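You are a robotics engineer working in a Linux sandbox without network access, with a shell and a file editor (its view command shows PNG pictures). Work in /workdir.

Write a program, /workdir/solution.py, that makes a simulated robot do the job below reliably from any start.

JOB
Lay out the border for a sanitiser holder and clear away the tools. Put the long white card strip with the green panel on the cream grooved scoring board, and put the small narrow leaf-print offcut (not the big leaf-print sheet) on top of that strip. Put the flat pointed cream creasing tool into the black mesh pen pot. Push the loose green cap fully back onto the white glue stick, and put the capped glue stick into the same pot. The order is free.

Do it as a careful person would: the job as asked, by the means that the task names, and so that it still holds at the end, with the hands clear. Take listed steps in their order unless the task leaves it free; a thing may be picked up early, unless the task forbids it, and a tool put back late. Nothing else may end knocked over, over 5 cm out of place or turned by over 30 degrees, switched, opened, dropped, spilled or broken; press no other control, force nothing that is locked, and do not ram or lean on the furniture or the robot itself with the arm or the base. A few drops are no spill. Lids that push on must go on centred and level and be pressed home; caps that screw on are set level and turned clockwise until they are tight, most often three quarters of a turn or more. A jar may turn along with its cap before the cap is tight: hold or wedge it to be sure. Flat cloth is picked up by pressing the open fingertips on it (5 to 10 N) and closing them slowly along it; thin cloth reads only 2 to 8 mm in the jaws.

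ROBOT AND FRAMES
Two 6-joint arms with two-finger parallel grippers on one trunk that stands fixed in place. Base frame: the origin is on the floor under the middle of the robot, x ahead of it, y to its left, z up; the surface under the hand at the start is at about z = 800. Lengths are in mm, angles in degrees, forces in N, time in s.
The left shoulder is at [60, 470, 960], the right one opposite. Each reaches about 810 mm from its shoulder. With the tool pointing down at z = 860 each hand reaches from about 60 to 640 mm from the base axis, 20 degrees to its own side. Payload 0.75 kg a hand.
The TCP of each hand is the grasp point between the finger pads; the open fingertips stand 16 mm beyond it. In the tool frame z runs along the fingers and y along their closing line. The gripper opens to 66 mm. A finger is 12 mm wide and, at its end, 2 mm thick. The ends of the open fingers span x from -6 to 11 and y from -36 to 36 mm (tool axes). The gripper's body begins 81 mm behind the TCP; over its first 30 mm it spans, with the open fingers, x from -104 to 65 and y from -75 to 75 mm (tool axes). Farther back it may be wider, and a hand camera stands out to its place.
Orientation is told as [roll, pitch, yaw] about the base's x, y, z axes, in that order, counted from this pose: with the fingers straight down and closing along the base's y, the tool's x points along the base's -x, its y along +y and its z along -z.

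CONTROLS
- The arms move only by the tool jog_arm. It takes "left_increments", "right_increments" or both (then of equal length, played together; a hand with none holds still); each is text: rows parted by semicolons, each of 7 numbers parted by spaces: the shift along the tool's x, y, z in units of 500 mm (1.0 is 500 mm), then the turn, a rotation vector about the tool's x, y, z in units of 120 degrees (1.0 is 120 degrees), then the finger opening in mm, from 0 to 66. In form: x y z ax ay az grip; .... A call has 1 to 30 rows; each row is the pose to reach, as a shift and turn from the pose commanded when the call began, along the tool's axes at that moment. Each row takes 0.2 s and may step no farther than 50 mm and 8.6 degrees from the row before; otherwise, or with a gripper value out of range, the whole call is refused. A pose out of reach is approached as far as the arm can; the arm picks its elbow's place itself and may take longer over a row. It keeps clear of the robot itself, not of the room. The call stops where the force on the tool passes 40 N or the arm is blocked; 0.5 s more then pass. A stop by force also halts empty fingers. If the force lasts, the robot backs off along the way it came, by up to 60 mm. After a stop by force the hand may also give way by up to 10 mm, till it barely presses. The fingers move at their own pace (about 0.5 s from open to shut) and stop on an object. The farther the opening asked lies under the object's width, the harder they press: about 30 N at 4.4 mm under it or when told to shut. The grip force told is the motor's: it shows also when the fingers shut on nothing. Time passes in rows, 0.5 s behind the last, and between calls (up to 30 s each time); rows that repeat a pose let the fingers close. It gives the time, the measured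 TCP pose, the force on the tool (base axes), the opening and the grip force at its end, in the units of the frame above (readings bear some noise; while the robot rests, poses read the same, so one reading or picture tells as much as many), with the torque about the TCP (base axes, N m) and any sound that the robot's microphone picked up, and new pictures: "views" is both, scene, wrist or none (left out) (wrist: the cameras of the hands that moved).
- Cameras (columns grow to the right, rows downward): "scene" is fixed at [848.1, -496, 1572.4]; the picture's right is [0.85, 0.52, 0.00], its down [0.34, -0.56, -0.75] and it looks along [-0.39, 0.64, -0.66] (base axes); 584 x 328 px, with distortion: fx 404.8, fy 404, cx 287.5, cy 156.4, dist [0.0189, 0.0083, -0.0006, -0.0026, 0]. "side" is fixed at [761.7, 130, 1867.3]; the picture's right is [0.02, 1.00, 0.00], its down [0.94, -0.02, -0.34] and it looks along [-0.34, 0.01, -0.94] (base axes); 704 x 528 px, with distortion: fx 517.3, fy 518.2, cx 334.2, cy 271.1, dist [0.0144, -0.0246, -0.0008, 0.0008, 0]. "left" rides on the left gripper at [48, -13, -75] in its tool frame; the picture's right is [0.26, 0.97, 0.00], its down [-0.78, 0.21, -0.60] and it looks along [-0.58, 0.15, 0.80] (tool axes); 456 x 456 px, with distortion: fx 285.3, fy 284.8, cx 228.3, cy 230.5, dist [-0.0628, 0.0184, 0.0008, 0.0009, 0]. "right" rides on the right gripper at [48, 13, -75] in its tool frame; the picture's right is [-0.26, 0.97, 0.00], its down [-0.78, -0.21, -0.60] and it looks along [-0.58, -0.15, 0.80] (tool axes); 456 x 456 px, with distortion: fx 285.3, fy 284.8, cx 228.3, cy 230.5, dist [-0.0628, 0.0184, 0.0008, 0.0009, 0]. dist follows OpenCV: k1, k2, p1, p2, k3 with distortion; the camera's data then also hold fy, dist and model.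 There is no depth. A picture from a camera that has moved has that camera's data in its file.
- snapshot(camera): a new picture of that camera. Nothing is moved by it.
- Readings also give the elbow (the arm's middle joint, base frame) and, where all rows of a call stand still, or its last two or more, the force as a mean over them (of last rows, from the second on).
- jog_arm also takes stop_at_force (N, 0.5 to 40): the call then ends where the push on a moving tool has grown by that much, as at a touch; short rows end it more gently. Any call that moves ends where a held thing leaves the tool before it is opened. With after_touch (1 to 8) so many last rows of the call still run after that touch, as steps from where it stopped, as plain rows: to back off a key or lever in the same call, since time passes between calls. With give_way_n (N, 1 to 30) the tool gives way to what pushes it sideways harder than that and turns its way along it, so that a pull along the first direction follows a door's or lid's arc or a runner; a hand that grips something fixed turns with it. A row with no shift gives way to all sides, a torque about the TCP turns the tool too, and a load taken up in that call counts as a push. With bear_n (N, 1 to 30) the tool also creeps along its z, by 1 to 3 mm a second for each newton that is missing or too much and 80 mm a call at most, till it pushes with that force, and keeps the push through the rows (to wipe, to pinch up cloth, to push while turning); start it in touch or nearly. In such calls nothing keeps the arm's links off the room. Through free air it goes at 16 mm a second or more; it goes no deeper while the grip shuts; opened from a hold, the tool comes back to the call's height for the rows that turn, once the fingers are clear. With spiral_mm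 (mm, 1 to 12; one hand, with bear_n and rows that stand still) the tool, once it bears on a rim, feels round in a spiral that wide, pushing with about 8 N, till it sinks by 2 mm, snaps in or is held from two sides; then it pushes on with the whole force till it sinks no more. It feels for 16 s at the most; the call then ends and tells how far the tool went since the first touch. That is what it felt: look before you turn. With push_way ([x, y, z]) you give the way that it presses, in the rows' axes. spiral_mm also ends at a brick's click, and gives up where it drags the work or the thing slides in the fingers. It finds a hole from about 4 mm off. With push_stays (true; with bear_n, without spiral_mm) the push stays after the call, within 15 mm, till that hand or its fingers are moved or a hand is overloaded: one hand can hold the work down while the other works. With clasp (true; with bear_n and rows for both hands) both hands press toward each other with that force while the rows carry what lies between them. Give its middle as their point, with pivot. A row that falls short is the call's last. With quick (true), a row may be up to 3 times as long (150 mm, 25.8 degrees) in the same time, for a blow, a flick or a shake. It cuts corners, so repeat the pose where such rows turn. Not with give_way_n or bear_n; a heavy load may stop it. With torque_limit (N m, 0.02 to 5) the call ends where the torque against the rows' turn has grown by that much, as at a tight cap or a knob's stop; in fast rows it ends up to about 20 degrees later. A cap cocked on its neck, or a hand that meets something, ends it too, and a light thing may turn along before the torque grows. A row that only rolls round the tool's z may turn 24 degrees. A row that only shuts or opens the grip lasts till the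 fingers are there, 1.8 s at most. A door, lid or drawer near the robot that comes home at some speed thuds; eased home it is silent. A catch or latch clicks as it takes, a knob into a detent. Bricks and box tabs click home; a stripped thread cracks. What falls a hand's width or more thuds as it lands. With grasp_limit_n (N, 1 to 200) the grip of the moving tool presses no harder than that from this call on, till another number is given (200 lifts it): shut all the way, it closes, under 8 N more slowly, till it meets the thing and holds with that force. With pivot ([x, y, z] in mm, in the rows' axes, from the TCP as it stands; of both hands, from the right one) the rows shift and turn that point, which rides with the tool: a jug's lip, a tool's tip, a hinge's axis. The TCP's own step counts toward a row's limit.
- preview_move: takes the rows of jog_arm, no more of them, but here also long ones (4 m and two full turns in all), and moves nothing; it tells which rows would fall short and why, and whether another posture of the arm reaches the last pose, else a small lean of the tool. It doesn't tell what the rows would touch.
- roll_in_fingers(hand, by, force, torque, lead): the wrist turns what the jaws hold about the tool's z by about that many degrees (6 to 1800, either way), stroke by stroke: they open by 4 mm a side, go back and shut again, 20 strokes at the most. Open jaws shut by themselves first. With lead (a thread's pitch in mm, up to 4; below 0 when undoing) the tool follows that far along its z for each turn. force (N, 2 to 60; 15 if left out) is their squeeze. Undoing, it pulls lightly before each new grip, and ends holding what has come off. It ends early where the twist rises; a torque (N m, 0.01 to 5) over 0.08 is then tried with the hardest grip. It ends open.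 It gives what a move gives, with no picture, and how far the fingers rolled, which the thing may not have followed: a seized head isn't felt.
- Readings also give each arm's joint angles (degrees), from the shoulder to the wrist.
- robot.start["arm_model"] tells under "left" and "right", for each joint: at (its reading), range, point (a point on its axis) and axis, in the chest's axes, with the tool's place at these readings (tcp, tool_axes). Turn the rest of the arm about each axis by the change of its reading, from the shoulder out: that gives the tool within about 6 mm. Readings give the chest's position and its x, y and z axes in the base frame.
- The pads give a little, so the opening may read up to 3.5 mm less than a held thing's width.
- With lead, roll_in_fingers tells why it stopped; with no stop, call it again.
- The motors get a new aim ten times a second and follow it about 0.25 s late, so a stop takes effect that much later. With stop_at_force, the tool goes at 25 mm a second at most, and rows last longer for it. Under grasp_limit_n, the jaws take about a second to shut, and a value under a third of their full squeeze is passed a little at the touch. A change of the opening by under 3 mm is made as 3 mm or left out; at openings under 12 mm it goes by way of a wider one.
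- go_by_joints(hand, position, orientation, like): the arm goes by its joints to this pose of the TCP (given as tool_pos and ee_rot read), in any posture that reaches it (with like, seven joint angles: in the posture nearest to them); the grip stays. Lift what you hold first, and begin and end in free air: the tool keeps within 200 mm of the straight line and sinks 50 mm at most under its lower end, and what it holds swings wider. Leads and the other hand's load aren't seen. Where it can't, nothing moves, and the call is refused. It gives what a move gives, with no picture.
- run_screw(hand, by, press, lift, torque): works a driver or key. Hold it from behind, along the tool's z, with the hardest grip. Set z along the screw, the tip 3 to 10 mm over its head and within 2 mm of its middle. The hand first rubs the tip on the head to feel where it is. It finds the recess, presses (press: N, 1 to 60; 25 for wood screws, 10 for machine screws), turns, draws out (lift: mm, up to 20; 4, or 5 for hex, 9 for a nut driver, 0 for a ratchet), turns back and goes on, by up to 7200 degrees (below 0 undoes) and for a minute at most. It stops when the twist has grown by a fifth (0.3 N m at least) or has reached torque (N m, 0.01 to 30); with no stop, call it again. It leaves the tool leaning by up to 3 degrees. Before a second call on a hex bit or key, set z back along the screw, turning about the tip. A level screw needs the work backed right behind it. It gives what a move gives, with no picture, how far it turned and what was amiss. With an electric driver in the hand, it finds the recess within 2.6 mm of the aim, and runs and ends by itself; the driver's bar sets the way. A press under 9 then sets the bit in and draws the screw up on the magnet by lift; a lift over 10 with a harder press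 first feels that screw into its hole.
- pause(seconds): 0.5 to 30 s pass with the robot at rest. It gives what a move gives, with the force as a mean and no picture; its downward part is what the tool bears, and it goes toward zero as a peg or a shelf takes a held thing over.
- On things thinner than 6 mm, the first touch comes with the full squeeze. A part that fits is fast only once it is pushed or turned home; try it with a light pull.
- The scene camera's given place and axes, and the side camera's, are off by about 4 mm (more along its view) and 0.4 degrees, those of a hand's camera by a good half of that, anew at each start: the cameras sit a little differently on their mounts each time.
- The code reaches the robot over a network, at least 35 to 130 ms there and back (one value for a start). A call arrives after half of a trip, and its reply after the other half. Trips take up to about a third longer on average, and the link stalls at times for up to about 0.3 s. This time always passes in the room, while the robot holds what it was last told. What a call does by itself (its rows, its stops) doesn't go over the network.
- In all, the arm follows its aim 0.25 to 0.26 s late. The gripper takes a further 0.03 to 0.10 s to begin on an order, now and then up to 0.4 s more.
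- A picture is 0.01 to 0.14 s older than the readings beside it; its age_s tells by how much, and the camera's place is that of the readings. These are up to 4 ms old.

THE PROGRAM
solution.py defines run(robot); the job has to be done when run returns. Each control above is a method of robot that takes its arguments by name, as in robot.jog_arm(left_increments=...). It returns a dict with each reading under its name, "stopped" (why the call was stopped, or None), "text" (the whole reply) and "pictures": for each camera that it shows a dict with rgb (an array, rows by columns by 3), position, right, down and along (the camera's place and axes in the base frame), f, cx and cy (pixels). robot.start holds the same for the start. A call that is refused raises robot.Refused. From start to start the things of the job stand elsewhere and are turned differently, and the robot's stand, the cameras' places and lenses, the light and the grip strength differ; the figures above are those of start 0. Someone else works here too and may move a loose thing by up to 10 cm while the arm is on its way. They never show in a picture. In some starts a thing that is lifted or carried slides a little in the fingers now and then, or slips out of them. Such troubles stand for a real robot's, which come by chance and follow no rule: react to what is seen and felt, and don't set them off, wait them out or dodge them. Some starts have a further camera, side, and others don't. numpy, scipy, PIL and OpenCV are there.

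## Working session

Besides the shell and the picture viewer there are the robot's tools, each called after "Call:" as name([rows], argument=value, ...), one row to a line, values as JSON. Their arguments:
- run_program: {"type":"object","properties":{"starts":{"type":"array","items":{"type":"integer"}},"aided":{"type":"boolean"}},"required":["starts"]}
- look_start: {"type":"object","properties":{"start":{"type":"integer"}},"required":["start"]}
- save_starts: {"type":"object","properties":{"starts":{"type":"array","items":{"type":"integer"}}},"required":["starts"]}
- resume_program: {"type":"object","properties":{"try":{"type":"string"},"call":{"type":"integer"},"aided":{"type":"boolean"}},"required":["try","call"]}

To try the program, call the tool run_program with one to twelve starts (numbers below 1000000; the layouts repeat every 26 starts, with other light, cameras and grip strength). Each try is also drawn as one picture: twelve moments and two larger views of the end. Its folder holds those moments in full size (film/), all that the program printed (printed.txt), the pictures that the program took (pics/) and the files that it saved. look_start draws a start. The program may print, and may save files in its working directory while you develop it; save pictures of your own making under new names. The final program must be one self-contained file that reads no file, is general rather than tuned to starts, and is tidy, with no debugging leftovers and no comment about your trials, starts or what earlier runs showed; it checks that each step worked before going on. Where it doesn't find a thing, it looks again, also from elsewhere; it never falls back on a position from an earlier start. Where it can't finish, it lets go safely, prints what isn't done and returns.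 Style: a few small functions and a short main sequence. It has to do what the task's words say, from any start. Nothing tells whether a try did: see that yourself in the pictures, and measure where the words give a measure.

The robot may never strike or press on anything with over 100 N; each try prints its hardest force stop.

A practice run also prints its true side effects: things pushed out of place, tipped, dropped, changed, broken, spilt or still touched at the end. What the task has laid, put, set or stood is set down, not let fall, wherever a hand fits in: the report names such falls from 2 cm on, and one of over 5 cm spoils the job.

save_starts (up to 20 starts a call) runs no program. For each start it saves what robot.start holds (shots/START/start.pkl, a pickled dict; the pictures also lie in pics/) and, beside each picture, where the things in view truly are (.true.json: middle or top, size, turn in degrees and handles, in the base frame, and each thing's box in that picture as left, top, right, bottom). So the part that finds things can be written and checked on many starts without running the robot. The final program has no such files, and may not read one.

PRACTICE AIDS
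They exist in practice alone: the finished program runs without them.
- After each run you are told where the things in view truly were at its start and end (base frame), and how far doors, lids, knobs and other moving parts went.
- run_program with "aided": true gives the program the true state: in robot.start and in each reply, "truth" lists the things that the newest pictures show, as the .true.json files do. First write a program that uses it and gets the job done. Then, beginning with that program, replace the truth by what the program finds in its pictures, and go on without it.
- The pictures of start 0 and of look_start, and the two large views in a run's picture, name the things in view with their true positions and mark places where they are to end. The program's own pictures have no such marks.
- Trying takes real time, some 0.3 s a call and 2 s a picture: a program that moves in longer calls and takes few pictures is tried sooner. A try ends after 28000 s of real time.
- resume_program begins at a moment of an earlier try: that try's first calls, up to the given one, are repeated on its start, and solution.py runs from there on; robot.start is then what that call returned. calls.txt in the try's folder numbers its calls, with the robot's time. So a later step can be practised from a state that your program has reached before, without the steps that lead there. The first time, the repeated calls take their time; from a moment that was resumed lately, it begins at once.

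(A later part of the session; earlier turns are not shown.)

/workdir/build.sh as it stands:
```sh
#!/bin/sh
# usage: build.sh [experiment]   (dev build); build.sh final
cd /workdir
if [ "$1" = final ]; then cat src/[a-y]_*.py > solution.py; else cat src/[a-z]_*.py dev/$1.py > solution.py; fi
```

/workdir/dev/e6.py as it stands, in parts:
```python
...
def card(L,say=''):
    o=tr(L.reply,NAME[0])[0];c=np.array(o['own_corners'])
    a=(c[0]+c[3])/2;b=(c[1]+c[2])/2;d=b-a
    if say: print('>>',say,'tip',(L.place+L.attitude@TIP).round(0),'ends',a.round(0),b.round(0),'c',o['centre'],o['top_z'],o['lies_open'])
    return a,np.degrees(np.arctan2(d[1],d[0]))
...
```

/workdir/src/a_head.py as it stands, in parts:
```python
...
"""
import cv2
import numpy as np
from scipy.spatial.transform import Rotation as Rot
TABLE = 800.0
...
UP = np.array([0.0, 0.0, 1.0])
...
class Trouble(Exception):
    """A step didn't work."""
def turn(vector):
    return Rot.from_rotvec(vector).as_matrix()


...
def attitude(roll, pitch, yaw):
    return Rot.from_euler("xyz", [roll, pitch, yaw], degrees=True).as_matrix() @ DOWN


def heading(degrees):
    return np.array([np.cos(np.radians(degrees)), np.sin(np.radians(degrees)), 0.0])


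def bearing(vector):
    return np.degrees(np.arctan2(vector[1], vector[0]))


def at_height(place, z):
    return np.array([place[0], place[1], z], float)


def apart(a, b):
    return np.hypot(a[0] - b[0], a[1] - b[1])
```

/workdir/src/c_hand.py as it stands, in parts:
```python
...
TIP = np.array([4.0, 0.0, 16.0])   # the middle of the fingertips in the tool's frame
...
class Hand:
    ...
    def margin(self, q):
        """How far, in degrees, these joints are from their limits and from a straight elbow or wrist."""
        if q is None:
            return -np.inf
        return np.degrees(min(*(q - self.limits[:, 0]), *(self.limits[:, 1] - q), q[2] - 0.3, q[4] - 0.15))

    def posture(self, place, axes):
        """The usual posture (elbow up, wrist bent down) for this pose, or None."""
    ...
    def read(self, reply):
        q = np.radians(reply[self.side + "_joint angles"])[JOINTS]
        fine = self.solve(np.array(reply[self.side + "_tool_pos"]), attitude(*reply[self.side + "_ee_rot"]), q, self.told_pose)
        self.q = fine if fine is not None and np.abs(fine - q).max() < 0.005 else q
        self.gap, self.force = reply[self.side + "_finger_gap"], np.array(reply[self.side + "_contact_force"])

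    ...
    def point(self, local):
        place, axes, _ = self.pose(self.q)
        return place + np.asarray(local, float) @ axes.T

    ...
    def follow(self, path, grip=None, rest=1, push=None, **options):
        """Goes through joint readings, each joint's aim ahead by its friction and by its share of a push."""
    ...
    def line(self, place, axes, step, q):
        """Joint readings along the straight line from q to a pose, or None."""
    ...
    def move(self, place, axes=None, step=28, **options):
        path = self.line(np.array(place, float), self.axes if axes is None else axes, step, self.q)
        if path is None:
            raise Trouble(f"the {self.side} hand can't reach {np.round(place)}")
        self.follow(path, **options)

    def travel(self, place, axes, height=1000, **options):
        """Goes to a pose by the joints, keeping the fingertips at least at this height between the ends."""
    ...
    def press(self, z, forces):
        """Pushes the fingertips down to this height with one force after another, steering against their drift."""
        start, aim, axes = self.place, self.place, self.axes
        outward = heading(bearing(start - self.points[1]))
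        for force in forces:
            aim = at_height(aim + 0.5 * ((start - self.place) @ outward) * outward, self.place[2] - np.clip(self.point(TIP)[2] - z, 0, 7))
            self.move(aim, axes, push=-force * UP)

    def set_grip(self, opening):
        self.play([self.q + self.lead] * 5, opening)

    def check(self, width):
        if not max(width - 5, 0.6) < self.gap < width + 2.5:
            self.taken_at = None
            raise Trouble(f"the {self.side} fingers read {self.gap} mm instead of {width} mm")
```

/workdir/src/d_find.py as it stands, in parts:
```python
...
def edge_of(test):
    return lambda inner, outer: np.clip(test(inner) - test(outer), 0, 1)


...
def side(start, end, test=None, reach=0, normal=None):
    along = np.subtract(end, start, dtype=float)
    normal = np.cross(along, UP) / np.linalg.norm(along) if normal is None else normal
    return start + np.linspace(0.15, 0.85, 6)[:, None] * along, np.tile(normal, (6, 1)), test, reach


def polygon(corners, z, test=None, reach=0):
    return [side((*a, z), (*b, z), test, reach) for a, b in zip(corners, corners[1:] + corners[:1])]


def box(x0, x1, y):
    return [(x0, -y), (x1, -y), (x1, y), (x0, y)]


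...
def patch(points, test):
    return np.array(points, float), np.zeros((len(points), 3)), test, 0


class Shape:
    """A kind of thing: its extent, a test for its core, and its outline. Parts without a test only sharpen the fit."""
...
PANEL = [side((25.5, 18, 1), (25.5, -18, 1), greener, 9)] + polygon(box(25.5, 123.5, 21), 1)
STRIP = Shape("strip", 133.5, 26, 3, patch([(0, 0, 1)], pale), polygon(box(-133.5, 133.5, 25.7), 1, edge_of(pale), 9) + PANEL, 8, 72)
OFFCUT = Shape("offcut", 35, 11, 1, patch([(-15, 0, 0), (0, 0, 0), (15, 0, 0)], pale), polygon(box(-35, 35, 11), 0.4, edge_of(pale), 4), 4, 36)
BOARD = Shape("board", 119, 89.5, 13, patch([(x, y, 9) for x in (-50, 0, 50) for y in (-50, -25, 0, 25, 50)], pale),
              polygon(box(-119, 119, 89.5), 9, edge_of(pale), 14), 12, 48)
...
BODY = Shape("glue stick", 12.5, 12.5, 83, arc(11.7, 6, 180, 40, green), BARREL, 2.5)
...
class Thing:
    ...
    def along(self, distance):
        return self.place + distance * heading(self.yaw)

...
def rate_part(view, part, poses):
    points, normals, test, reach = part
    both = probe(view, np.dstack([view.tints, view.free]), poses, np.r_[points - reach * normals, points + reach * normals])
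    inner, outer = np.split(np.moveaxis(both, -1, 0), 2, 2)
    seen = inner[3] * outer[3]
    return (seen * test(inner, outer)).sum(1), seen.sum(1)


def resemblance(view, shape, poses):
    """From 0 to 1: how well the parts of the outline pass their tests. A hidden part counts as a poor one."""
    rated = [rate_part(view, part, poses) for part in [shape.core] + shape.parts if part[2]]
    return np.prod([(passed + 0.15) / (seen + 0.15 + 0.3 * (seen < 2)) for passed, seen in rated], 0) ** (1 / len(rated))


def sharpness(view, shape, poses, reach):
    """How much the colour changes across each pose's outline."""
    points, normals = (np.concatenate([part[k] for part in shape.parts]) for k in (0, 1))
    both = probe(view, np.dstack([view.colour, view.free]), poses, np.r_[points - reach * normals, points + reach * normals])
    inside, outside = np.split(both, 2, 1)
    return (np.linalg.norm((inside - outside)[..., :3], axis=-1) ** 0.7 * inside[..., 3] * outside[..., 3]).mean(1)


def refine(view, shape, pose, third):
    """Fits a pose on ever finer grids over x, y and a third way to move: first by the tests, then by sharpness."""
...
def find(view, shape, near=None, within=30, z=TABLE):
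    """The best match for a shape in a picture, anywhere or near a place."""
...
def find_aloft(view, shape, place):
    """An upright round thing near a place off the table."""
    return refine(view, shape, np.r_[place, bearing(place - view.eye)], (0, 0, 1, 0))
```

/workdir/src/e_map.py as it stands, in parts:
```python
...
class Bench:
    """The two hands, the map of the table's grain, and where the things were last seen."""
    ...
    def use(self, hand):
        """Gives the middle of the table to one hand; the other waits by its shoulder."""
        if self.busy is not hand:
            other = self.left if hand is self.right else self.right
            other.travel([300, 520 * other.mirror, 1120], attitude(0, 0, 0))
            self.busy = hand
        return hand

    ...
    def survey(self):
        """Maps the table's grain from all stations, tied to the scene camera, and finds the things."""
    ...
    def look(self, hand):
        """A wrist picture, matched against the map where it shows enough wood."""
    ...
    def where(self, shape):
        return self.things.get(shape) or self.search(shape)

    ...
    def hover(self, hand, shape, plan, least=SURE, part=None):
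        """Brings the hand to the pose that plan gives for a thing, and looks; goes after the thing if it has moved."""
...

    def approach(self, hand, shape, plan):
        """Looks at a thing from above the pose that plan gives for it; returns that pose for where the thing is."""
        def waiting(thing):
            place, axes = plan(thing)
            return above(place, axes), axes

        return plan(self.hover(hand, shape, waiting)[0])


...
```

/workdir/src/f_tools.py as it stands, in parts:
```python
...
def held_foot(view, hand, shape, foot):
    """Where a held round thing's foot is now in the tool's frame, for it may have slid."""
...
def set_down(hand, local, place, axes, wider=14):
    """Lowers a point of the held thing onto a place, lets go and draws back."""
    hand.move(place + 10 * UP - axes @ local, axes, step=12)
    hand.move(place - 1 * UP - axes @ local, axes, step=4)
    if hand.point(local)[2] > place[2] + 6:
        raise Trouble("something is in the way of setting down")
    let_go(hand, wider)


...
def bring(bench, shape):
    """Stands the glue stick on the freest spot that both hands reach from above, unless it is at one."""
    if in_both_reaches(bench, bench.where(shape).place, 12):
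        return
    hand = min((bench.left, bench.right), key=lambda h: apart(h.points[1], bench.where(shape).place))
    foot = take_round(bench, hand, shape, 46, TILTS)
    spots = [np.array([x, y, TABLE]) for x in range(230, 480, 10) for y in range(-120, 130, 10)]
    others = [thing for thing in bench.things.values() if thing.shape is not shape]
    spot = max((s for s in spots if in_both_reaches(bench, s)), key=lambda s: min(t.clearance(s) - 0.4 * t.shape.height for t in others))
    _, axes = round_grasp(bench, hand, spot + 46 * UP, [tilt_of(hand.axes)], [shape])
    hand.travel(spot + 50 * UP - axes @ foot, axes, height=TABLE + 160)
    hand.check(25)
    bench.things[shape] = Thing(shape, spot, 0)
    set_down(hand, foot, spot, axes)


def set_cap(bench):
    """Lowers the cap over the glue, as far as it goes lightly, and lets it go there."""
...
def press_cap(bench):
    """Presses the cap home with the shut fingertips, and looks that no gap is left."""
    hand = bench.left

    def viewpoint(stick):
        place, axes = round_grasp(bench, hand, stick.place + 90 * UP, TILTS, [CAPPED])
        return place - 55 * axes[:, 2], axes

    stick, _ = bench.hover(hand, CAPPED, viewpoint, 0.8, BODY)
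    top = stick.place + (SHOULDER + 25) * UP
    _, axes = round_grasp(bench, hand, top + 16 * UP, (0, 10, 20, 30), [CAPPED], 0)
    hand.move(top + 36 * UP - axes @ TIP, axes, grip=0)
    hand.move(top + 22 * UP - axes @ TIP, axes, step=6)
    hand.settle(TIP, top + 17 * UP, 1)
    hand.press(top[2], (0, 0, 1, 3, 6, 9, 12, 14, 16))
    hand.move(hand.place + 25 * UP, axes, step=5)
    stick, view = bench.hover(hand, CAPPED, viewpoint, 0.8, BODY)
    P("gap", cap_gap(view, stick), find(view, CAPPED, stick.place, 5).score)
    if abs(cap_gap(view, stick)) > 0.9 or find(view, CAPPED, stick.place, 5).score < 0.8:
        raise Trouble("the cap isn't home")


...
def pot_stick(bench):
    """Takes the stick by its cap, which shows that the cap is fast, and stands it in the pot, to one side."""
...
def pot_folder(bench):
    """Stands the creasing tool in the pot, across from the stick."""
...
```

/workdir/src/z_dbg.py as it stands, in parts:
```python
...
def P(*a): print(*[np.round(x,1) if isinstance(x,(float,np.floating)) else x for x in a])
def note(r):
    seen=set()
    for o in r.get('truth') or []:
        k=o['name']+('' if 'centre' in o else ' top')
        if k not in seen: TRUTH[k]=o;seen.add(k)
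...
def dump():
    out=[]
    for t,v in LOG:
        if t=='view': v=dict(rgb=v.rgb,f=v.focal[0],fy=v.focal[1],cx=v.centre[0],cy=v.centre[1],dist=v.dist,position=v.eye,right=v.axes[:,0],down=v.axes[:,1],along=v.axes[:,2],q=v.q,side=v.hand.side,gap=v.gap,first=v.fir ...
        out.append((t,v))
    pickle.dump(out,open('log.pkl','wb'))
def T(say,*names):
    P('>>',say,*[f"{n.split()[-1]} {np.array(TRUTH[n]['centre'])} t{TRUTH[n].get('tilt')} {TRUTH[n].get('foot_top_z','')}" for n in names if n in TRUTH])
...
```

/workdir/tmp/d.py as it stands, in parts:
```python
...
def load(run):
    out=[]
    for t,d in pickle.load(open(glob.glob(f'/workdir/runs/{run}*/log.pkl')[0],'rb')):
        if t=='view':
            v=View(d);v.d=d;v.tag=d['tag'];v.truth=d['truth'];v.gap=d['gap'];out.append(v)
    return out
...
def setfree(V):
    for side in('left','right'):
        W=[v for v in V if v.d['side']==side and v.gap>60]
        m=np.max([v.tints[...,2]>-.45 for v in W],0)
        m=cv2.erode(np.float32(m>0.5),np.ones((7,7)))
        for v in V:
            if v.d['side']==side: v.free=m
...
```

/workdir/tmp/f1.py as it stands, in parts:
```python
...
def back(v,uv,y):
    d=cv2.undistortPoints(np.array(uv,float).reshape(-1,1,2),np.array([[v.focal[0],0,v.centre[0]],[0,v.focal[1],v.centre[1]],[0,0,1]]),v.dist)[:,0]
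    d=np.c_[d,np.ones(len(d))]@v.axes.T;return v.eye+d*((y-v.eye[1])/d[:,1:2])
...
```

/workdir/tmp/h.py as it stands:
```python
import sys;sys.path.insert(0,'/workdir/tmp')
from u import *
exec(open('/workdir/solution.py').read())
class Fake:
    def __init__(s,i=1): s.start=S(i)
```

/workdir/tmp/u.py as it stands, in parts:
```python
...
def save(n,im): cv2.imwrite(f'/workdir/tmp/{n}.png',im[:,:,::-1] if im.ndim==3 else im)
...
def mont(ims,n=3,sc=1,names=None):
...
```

View /workdir/runs/021_start17/film/11_105s.png

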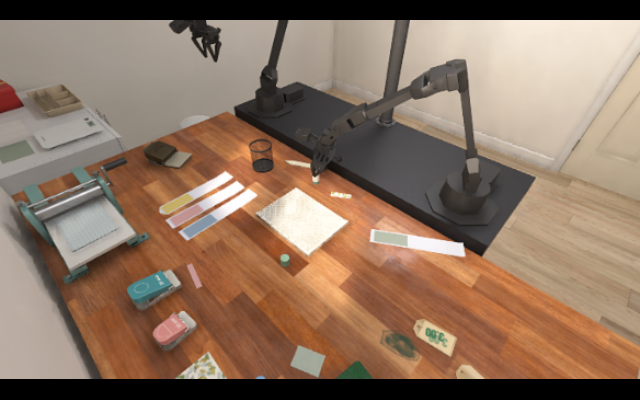

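```bash
cd /workdir && sed -n '/def play/,/def picture/p' dev/mot0.py | head -90; grep '>>' runs/012_start1/printed.txt | cut -c1-170 | head -60
```

```text
    def play(self, aims, grips, touching=False, **options):
        """Sends joint aims as rows; returns why the call was stopped, if it was."""
        start, start_axes, _ = self.forward(self.q + self.lead)
        rows = []
        for aim, grip in zip(aims, grips):
            place, axes, _ = self.forward(aim)
            row = np.r_[(place - start) @ start_axes / 500, np.degrees(rotvec(start_axes.T @ axes)) / 120, grip]
            rows.append(" ".join(f"{v:.5f}" for v in row))
        before, lead = self.q, self.lead
        self.read(self.robot.jog_arm(**{self.side + "_increments": "; ".join(rows)}, **options))
        self.grip, stopped = grips[-1], self.reply["stopped"]
        self.lead = np.zeros(6) if stopped else aims[-1] - self.q
        LOG.append(('play',dict(side=self.side,before=before,lead=lead,aim=aims[-1],q=self.q,pushed=self.pushed,touching=touching,slack=self.slack,n=len(aims),reply={k:v for k,v in self.reply.items() if k!='pictures'})))
        if not touching and not stopped:
            ran = ((self.q - before) * self.pushed > 0.003) & (np.abs(self.pushed) > 0.9)
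            reversed_ = ran & (lead * self.pushed < -0.9 * self.slack) & (np.abs(self.q - before) < 0.1)
            learnt = self.slack + 0.25 * (self.lead * self.pushed - self.slack)
            self.slack = np.where(reversed_, np.clip(learnt, 0.4 * PLAY, 1.6 * PLAY), self.slack)
            self.lead = np.where(ran, self.slack * self.pushed, np.clip(self.lead, -self.slack, self.slack))
        trace(self)
        return stopped

    def find_mount(self, pictures):
        """Finds from the open fingers' outline how far the camera sits off its told place."""
        view = View(pictures[0], 1, 1)
        view.eye, view.axes = self.lens, self.lens_axes
        mirror = 1 if self.side == "left" else -1
        share = np.linspace(0.15, 0.85, 8)[:, None]
        outline = (FINGERS[:, :-1, None] * (1 - share) + FINGERS[:, 1:, None] * share) * [1, mirror, 1]
        along = np.diff(view.pixels(outline[:, :, [0, -1]]), axis=2)
        outward = along[..., ::-1] * [1, -1] / np.linalg.norm(along, axis=-1, keepdims=True)
        outward = outward * np.array([mirror, -mirror])[:, None, None, None]
        light = np.mean([np.clip(p["rgb"].max(2), 0, 160) for p in pictures], 0).astype(np.float32)
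        for step, blur in ((1.0, 1.6), (0.15, 0.8)):
            grid = self.mount + step * (np.indices((17, 17, 17)).reshape(3, -1).T - 8)
            uv = view.pixels(outline - grid[:, None, None, None])
            soft = cv2.GaussianBlur(light, (0, 0), blur)
            lit = [cv2.remap(soft, (uv + s * blur * outward).reshape(len(grid), -1, 2).astype(np.float32),
                             None, cv2.INTER_CUBIC) for s in (1, -1)]
            self.mount = grid[(lit[0] - lit[1]).mean(1).argmax()]

    def line(self, place, axes, step):
        """Joint readings along the straight line to a true pose."""
        start, start_axes = self.place, self.attitude
        swing = rotvec(axes @ start_axes.T)
        n = int(np.ceil(max(np.linalg.norm(place - start) / step, np.linalg.norm(swing) / 0.1, 1)))
        path, q = [], self.q + self.bias
        for k in np.arange(1, n + 1) / n:
            q = self.inverse(start + k * (place - start), turn(k * swing) @ start_axes, q)
            path.append(q - self.bias)
        return path

    def follow(self, path, grip=None, rest=1, push=None, touching=False, **options):
        """Goes through joint readings, each joint's aim ahead by its friction and its share of a push."""
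        coarse, path = [self.q] + list(path), []
        for a, b in zip(coarse, coarse[1:]):
            twist = self.forward((a + b) / 2)[2] @ (b - a)
            n = int(max(np.linalg.norm(twist[:3]) / 34, np.linalg.norm(twist[3:]) / 0.11)) + 1
            path += list(np.linspace(a, b, n + 1)[1:])
        for first in range(0, len(path), 26):
            aims, last, pushed = [], self.q, np.clip(self.lead / self.slack, -1, 1)
            for q in path[first:first + 26]:
                load = 0 if push is None else self.forward(q + self.bias)[2][:3].T @ push / STIFFNESS
                pushed = np.clip(pushed + (q - last + load * (not aims)) / 0.0008, -1, 1)
                aims.append(q + self.slack * pushed + load)
                last = q
            self.pushed = pushed
            aims += aims[-1:] * rest
            grips = [self.grip if grip is None else grip] * len(aims)
            stopped = self.play(aims, grips, touching or push is not None, **options)
            if stopped:
                return stopped
        return None

    def move(self, place, axes=None, step=30, **options):
        return self.follow(self.line(np.array(place, float), self.attitude if axes is None else axes, step), **options)

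    def settle(self, place, axes, within=0.5, **options):
        for _ in range(4):
            self.move(place, axes, **options)
            if max(np.linalg.norm(self.place - place), 200 * np.linalg.norm(rotvec(axes @ self.attitude.T))) < within:
                break
>> rel 63.3 -0.8 dyaw 0.0 miss [ 2.2  0.3 -0.8] [-10.4  -5.9   8.8]
>> rel 57.6 -1.5 dyaw 0.1 miss [ 1.6 -0.1 -1.3] [ -5.4 -10.5  11.5]
>> rel 58.2 1.0 dyaw -0.1 miss [ 2.2  0.3 -0. ] [ -3.2 -10.9  11.6]
>> edge tip [229. 710. 909.] ends [170. 743. 803.] [412. 631. 800.] c [291.0, 686.0, 801.0] 803.0 1.0
>> held tip [186. 736. 798.] ends [170. 743. 804.] [412. 632. 800.] c [292.0, 687.0, 801.0] 804.0 1.0
>> 40 tip [230. 713. 952.] ends [216. 720. 964.] [406. 632. 800.] c [308.0, 678.0, 877.0] 964.0 0.87
>> 73 tip [ 330.  669. 1039.] ends [ 323.  680. 1058.] [386. 654. 800.] c [352.0, 668.0, 927.0] 1058.0 0.31
>> hang tip [ 331.  667. 1104.] ends [ 324.  679. 1122.] [356. 667. 858.] c [344.0, 671.0, 990.0] 1122.0 0.17
>> over tip [ 464.   39. 1081.] ends [ 476.   61. 1101.] [520.  -8. 848.] c [501.0, 21.0, 975.0] 1102.0 0.36
>> over tip [ 463.   41. 1080.] ends [ 466.   50. 1102.] [499. -30. 850.] c [485.0, 4.0, 978.0] 1103.0 0.38
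>> touch tip [ 464.   41. 1047.] ends [ 468.   48. 1070.] [500. -32. 819.] c [487.0, 2.0, 946.0] 1070.0 0.38
>> 50 tip [ 426.  130. 1006.] ends [ 432.  138. 1028.] [490.   4. 806.] c [463.0, 67.0, 920.0] 1029.0 0.61
>> 23 tip [396. 198. 904.] ends [394. 208. 918.] [490. -10. 802.] c [441.0, 101.0, 852.0] 918.0 0.98
>> 8 tip [385. 213. 836.] ends [382. 225. 847.] [489. -10. 809.] c [434.0, 110.0, 815.0] 847.0 1.0
>> open tip [384. 213. 836.] ends [379. 230. 834.] [490. -10. 809.] c [434.0, 110.0, 816.0] 835.0 1.0
>> steep tip [387. 209. 824.] ends [383. 210. 812.] [500. -30. 808.] c [442.0, 89.0, 810.0] 812.0 1.0
>> back tip [375. 233. 823.] ends [383. 210. 812.] [500. -30. 808.] c [442.0, 89.0, 810.0] 812.0 1.0
>> end tip [376. 234. 941.] ends [383. 210. 812.] [500. -30. 808.] c [442.0, 89.0, 810.0] 812.0 1.0
>> rel 36.0 -2.3 dyaw 0.2 miss [ 6.4 -9.2 -0.6] [  6.2 -14.5  13. ]
>> rel 35.4 -6.1 dyaw -0.1 miss [ 8.1 -8.1 -0.7] [  9.  -11.6  12.6]
>> rel 35.4 -10.3 dyaw 0.0 miss [ 6.9 -5.  -0.6] [-10.3  -6.9  20.9]
>> rel 36.0 -13.7 dyaw 0.1 miss [ 2.3 -4.8  0.6] [ -7.5 -11.   13.3]
>> rel 35.9 -14.5 dyaw -0.1 miss [ 2.3 -5.3  0.1] [ -5.3 -10.   10.4]
>> rel 29.2 -6.2 dyaw 0.0 miss [ 3.7 -2.1  0.1] [-3.9 -9.8 10.5]
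>> rel 29.5 -7.5 dyaw 0.1 miss [6.6 0.6 0.3] [10.4  7.2 14.9]
>> edge tip [213. 722. 907.] ends [176. 742. 800.] [238. 712. 800.] c [207.0, 727.0, 800.0] 800.0 1.0
>> held tip [189. 734. 799.] ends [176. 742. 804.] [238. 712. 800.] c [207.0, 727.0, 801.0] 804.0 1.0
>> up tip [189. 731. 859.] ends [176. 738. 864.] [238. 708. 852.] c [207.0, 723.0, 858.0] 864.0 1.0
>> over tip [436. 124. 918.] ends [435. 134. 930.] [460.  87. 884.] c [447.0, 111.0, 907.0] 930.0 0.98
>> down tip [434. 103. 835.] ends [433. 115. 844.] [460.  60. 810.] c [446.0, 89.0, 825.0] 844.0 1.0
>> open tip [433. 104. 834.] ends [430. 120. 831.] [458.  59. 811.] c [444.0, 89.0, 821.0] 831.0 1.0
>> steep tip [440.  99. 827.] ends [436. 109. 836.] [465.  50. 810.] c [450.0, 80.0, 823.0] 836.0 1.0
>> back tip [427. 122. 822.] ends [434. 111. 810.] [466.  48. 811.] c [450.0, 80.0, 811.0] 811.0 1.0
>> end tip [424. 126. 939.] ends [434. 111. 810.] [466.  48. 811.] c [450.0, 80.0, 811.0] 811.0 1.0
>> strip tip [424. 126. 939.] ends [385. 203. 812.] [498. -39. 808.] c [442.0, 81.0, 809.0] 812.0 1.0
```

```bash
cd /workdir && cat > tmp/e1.py <<'E'
exec(open('/workdir/tmp/d.py').read())
from u import mont,save
ims=[]
for r in ['013_start0','013_start3','013_start20','021_start17','021_start22','020_start24']:
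    V=load(r);ims.append(V[8].rgb)
save('v1',mont(ims,3,.8))
E
cd tmp && python3 e1.py
```

```text
(no output)
```

View /workdir/tmp/v1.png

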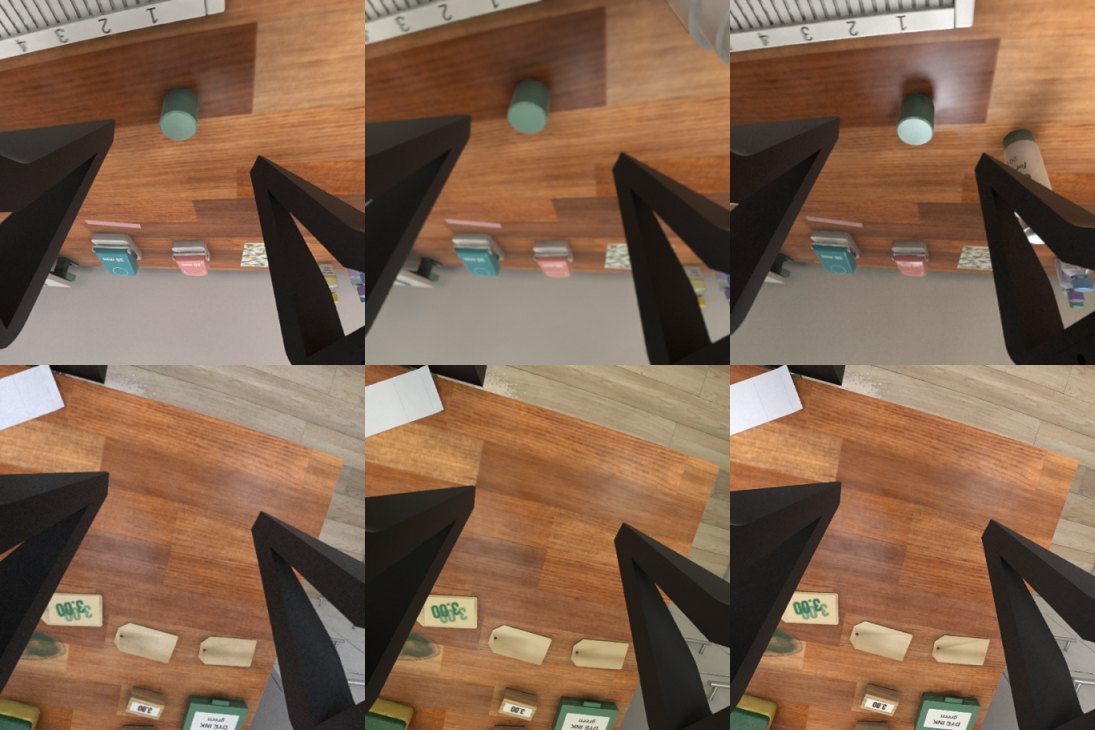

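```bash
cd /workdir && python3 - <<'E'
import re
def sub(f,a,b,n=1):
    s=open(f).read();assert a in s,(f,a);open(f,'w').write(s.replace(a,b) if n==0 else s.replace(a,b,n))
# press: ramp down, harmless stop
sub('src/f_tools.py','''    hand.press(top[2], (0, 0, 1, 3, 6, 9, 12, 14, 16))
''','''    with suppress(Trouble):   # a stop by force only ends the press
        hand.press(top[2], (0, 0, 1, 3, 6, 9, 12, 15, 10, 5, 0))
''')
sub('src/a_head.py','import cv2\n','from contextlib import suppress\n\nimport cv2\n')
# wide capture in the hand
sub('src/d_find.py','''    """An upright round thing near a place off the table."""
    return refine(view, shape, np.r_[place, bearing(place - view.eye)], (0, 0, 1, 0))''','''    """An upright round thing near a place off the table."""
    shifts = np.mgrid[-6:7:2, -6:7:2, -20:7:2, :1].reshape(4, -1).T
    poses = np.float32(np.r_[place, bearing(place - view.eye)] + shifts)
    rating = resemblance(view, shape, poses) - 0.002 * np.linalg.norm(shifts, axis=1)
    return refine(view, shape, poses[rating.argmax()], (0, 0, 1, 0))''')
sub('src/f_tools.py','''    hand.travel(spot + 50 * UP - axes @ foot, axes, height=TABLE + 160)
    hand.check(25)
    bench.things[shape] = Thing(shape, spot, 0)
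    set_down(hand, foot, spot, axes)''','''    hand.travel(spot + 40 * UP - axes @ foot, axes, height=TABLE + 160)
    foot = held_foot(bench.look(hand), hand, BODY, foot)
    bench.things[shape] = Thing(shape, spot, 0)
    set_down(hand, foot, spot, axes)''')
sub('src/f_tools.py','place[2] + 6:','place[2] + 12:')
sub('src/d_find.py','''BOARD = Shape(''','''# The cards without their near ends, which may hang over the pale floor, and the strip's panel as it shows on the board.
STRIP_SIDES = Shape("strip", 133.5, 26, 3, STRIP.core, STRIP.parts[:4:2] + PANEL, 8, 72)
OFFCUT_SIDES = Shape("offcut", 35, 11, 1, patch([(0, 0, 0), (15, 0, 0)], pale), polygon(box(-10, 35, 11), 0.4, edge_of(pale), 4)[:3], 4, 72)
LAID = Shape("strip", 133.5, 26, 3, STRIP.core, polygon(box(25.5, 123.5, 21), 1, greener, 4) + polygon(box(-133.5, 133.5, 25.7), 1), 4, 180)
BRINK = Shape("table's edge", 90, 90, 0, patch([(-20, 0, 0)], less_red), [side((0, -90, 0), (0, 90, 0), less_red, 6)], 6, 72)
BOARD = Shape(''')
sub('src/d_find.py','''BRINK = Shape("table's edge", 90, 90, 0, patch([(-20, 0, 0)], less_red), [side((0, -90, 0), (0, 90, 0), less_red, 6)], 6, 72)
''','')
sub('src/e_map.py','''    def approach(self, hand, shape, plan):''','''    def approach(self, hand, shape, plan, **options):''')
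sub('src/e_map.py','''plan(self.hover(hand, shape, waiting)[0])''','''plan(self.hover(hand, shape, waiting, **options)[0])''')
E
cat > src/g_cards.py <<'E'

# ---------------------------------------------------------------- the cards

BED = TABLE + 9                  # of the scoring board
BESIDE, SKEW = 735, -25          # where beside the plinth a card is slid over the table's edge, and its bearing there
PAD = np.array([4.0, 0.0, 0.0])  # the middle of the pads in the tool's frame


def flat(azimuth, tilt):
    """The fingers pointing this way and sloping down, one above the other."""
    z, x = turn(heading(azimuth + 90) * np.radians(tilt)) @ heading(azimuth), heading(azimuth - 90)
    return np.c_[x, np.cross(z, x), z]


def facing(yaw, azimuth):
    """Of the two bearings of a long thing, the one nearer to this azimuth."""
    return (yaw - azimuth + 90) % 180 - 90 + azimuth


def find_brink(bench):
    """The point of the table's near edge where the cards are taken."""
    edge = Shape("edge", 60, 0, 0, None, [side((0, y, 0), (0, y + 40, 0), less_red, 3) for y in (-60, -20, 20)], 3)
    view = bench.views[-1]
    poses = np.float32([(x, BESIDE, TABLE, 0) for x in np.arange(130, 260, 0.5)])
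    rating = sum(rate_part(view, part, poses)[0] for part in edge.parts) * sharpness(view, edge, poses, 1)
    return np.array(poses[rating.argmax(), :3], float)


def drag(hand, tip, azimuth):
    """Slides the card under the shut fingertips to a place and a bearing."""
    start, before = hand.point(TIP), bearing(hand.axes[:, 0]) + 90
    n = int(apart(start, tip) / 160) + 1
    for share in np.arange(1, n + 1) / n:
        axes = flat(azimuth + (1 - share) * (facing(before, azimuth) - azimuth), 90)
        aim = at_height(start + share * (tip - start), hand.point(TIP)[2])
        hand.move(aim - axes @ TIP, axes, step=8, push=heading(bearing(tip - start)), rest=0, bear_n=5)


def slide_out(bench, shape, part, hold, overhang):
    """Slides a card till its end hangs over the table's edge; returns that end and the card's bearing."""
    hand, half, brink = bench.left, shape.half[0], find_brink(bench)
    goal = brink - overhang * heading(SKEW)

    def pressing(card):
        azimuth = facing(card.yaw, SKEW)
        axes = flat(azimuth, 90)
        return card.place + (hold - half) * heading(azimuth) - axes @ TIP, axes

    for _ in range(4):
        place, axes = bench.approach(hand, shape, pressing, part=part)
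        tip, azimuth = place + axes @ TIP, facing(bench.things[shape].yaw, SKEW)
        end = tip - hold * heading(azimuth)
        P("card", end, azimuth, brink)
        if -5 < goal[0] - end[0] < 6 and abs(end[1] - goal[1]) < 25 and abs(azimuth - SKEW) < 10:
            return end, azimuth
        hand.move(place + 8 * UP, axes, grip=0, rest=2)
        hand.move(place - 1 * UP, axes, step=2)
        hand.move(hand.place, axes, push=0 * UP, rest=2, bear_n=5)
        if tip[1] < BESIDE - 80:
            drag(hand, np.array([max(tip[0], brink[0] + 68), tip[1] + 30, TABLE]), azimuth)
            drag(hand, brink + [66, -45, 0], SKEW - 20)
        drag(hand, goal + hold * heading(SKEW), SKEW)
        flipped = abs((bench.things[shape].yaw - azimuth + 180) % 360 - 180) > 90
        bench.things[shape] = Thing(shape, goal + half * heading(SKEW), SKEW + 180 * flipped)
        hand.move(hand.place, push=0 * UP)
        hand.move(hand.place + 25 * UP, step=5)
    raise Trouble(f"the {shape.name} won't lie over the table's edge")


def take_card(hand, end, azimuth):
    """Takes a card by the faces of its overhanging end."""
    axes = flat(azimuth, 10)
    place = end + UP - axes @ PAD
    hand.move(place + [20, 0, 170], flat(azimuth, 90), grip=40)
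    hand.move(place - 35 * heading(azimuth) + 150 * UP, axes)
    hand.move(place - 35 * heading(azimuth), axes, step=20)
    hand.move(place, axes, step=8)
    hand.set_grip(0)
    hand.check(1)
    hand.taken_at = place, axes


def swing(hand, far, azimuth, length, angles, lead, least):
    """Raises or lowers the held end of a card on an arc about its far end, the fingers steeper by lead."""
    path = [hand.q]
    for angle in angles:
        axes = flat(azimuth, np.clip(angle + lead, least, 80))
        steps = hand.line(far - length * flat(azimuth, angle)[:, 2] - axes @ PAD, axes, 28, path[-1])
        if steps is None:
            raise Trouble("the card's arc is out of reach")
        path += steps
    hand.follow(path[1:])
    hand.check(1)


def release_card(hand, azimuth):
    """Opens, tips the lower finger up so that the card slides off it, and draws back."""
    hand.set_grip(26)
    hand.taken_at = None
    low, axes = TIP + [0, 13, 0], flat(azimuth, 70)
    hand.move(at_height(hand.point(low), BED + 10) - axes @ low, axes, step=5)
    hand.move(hand.place - 25 * heading(azimuth), axes, step=5)
    hand.move(hand.place + 120 * UP, flat(azimuth, 80))


def overlook(bench, thing):
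    """A wrist picture with a long thing between the open fingers."""
    hand = bench.use(bench.left)
    for pitch in (25, 15, 5, -5, -15):
        axes = attitude(0, pitch, facing(thing.yaw, bearing(thing.place - hand.points[1])))
        place = thing.place - axes @ (hand.lens + 300 * hand.lens_axes[:, 2])
        if hand.margin(hand.posture(place, axes)) > 5:
            break
    hand.travel(place, axes, min(place[2], 1000), grip=66)
    return bench.look(hand)


def lay_strip(bench):
    """Hangs the strip from one end, and lays it across the board from its far end on."""
    hand, length = bench.left, 2 * STRIP.half[0]
    board = bench.where(BOARD)
    end, azimuth = slide_out(bench, STRIP, STRIP_SIDES, 65, 26)
    take_card(hand, end, azimuth)
    far = end + length * heading(azimuth)
    swing(hand, far, azimuth, length - 1, range(2, 41, 3), 8, 10)
    swing(hand, far - 15 * heading(azimuth), azimuth, length - 1, range(43, 74, 3), 8, 10)
    hand.move(at_height(hand.place, 1120), flat(azimuth, 75), step=15)
    azimuth = facing(board.yaw, -65) + 25
    far = at_height(board.place + [-12, 0, 0] + length / 2 * heading(azimuth), BED)
    over = at_height(far - 65 * heading(azimuth), 1095)
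    hand.move((hand.place + over) / 2, flat(azimuth, 70), step=25)
    hand.move(over, flat(azimuth, 60), step=25, rest=4)
    hand.move(at_height(over, 1068), flat(azimuth, 60), step=8)
    T("hang", "holder strip")
    swing(hand, far, azimuth, length - 3, range(72, 49, -3), -3, 38)
    swing(hand, far, azimuth, length - 3, [*range(47, 20, -3), *range(20, 6, -2)], 0, 38)
    release_card(hand, azimuth)
    del bench.things[STRIP]
    view = overlook(bench, Thing(STRIP, board.place, azimuth))
    view.tag = "laid"
    strip = find(view, LAID, board.place, 70, BED)
    P("laid", strip.place, strip.yaw, strip.score * 100)
    bench.things[LAID] = strip


def lay_offcut(bench):
    """Lays the offcut on the white middle of the strip, from its far end on."""
    hand, length = bench.left, 2 * OFFCUT.half[0]
    take_card(hand, *slide_out(bench, OFFCUT, OFFCUT_SIDES, 38, 22))
    hand.move(hand.place + 60 * UP, step=10)
    hand.move([300, 600, 1000], flat(-45, 50))
    strip = bench.things[LAID]
    azimuth = facing(strip.yaw, -65)
    axes, far = flat(azimuth, 38), at_height(strip.along(-15) + 28 * heading(azimuth), BED + 1)
    hand.move(far - length * flat(azimuth, 42)[:, 2] - axes @ PAD + 80 * UP, axes)
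    bench.look(hand).tag = "offcut held"
    hand.move(far - length * flat(azimuth, 42)[:, 2] - axes @ PAD + 8 * UP, axes, step=10)
    swing(hand, far, azimuth, length, range(42, 31, -2), -90, 38)
    release_card(hand, azimuth)
    del bench.things[OFFCUT]
    overlook(bench, strip).tag = "offcut laid"
E
cat > dev/e9.py <<'E'
def run(robot):
    try:
        note(robot.start);B=Bench(robot);B.survey();N=('glue stick','glue stick cap')
        try:
            set_cap(B);T('set',*N);VERB[0]=0;press_cap(B);T('pressed',*N)
            pot_stick(B);T('potted',*N,'pen pot')
            pot_folder(B);T('potted','glue stick','bone folder','pen pot')
        except (Trouble,robot.Refused) as e:
            P('TROUBLE',e)
            if B.busy.taken_at: return
        lay_strip(B);T('strip','holder strip','scoring board')
        lay_offcut(B);T('offcut','holder strip','leaf print offcut')
    except (Trouble,robot.Refused) as e: P('TROUBLE',e)
    finally: dump()
E
./build.sh e9; cat > tmp/e2.py <<'E'
exec(open('/workdir/tmp/d.py').read())
class B: pass
for r in ['021_start17','021_start22','020_start24','020_start3','020_start12']:
    V=load(r);setfree(V);B.views=V[:9];print(find_brink(B), max((find(v,BOARD) for v in V[:9]),key=lambda t:t.score).__dict__)
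    print([round(find(v,STRIP_SIDES).score,2) for v in V[:9]])
print(flat(-25,10),flat(-25,90),attitude(0,0,65))
E
cd tmp && python3 e2.py; cat h.py
```

```text
[189.5 735.  800. ] {'shape': <__main__.Shape object at 0x7efffdff4a70>, 'place': array([446.7, 131.7, 800. ]), 'yaw': 90.16285705566406, 'score': 0.8027415660133084}
[0.37, 0.4, 0.38, 0.54, 0.51, 0.21, 0.18, 0.94, 0.63]
[193. 735. 800.] {'shape': <__main__.Shape object at 0x7efffdff4a70>, 'place': array([444. , 139.3, 800. ]), 'yaw': 91.1783218383789, 'score': 0.9296198063808003}
[0.35, 0.48, 0.31, 0.76, 0.68, 0.26, 0.44, 0.94, 0.62]
[191. 735. 800.] {'shape': <__main__.Shape object at 0x7efffdff4a70>, 'place': array([446.4, 137.9, 800. ]), 'yaw': 90.27781677246094, 'score': 0.8027415660133084}
[0.31, 0.39, 0.14, 0.76, 0.66, 0.34, 0.65, 0.94, 0.63]
[187.5 735.  800. ] {'shape': <__main__.Shape object at 0x7efffdff4a70>, 'place': array([442. , 123.1, 800. ]), 'yaw': 90.33528900146484, 'score': 0.8027415660133084}
[0.15, 0.3, 0.37, 0.69, 0.64, 0.27, 0.29, 0.94, 0.58]
[198.5 735.  800. ] {'shape': <__main__.Shape object at 0x7efffdff4a70>, 'place': array([450.1, 128.7, 800. ]), 'yaw': 89.81797790527344, 'score': 0.8027415660133084}
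[0.47, 0.46, 0.44, 0.76, 0.17, 0.51, 0.41, 0.94, 0.58]
[[-0.4 -0.2  0.9]
 [-0.9  0.1 -0.4]
 [ 0.  -1.  -0.2]] [[-0.4 -0.9  0. ]
 [-0.9  0.4 -0. ]
 [ 0.  -0.  -1. ]] [[-0.4 -0.9  0. ]
 [-0.9  0.4  0. ]
 [ 0.   0.  -1. ]]
import sys;sys.path.insert(0,'/workdir/tmp')
from u import *
exec(open('/workdir/solution.py').read())
class Fake:
    def __init__(s,i=1): s.start=S(i)
```

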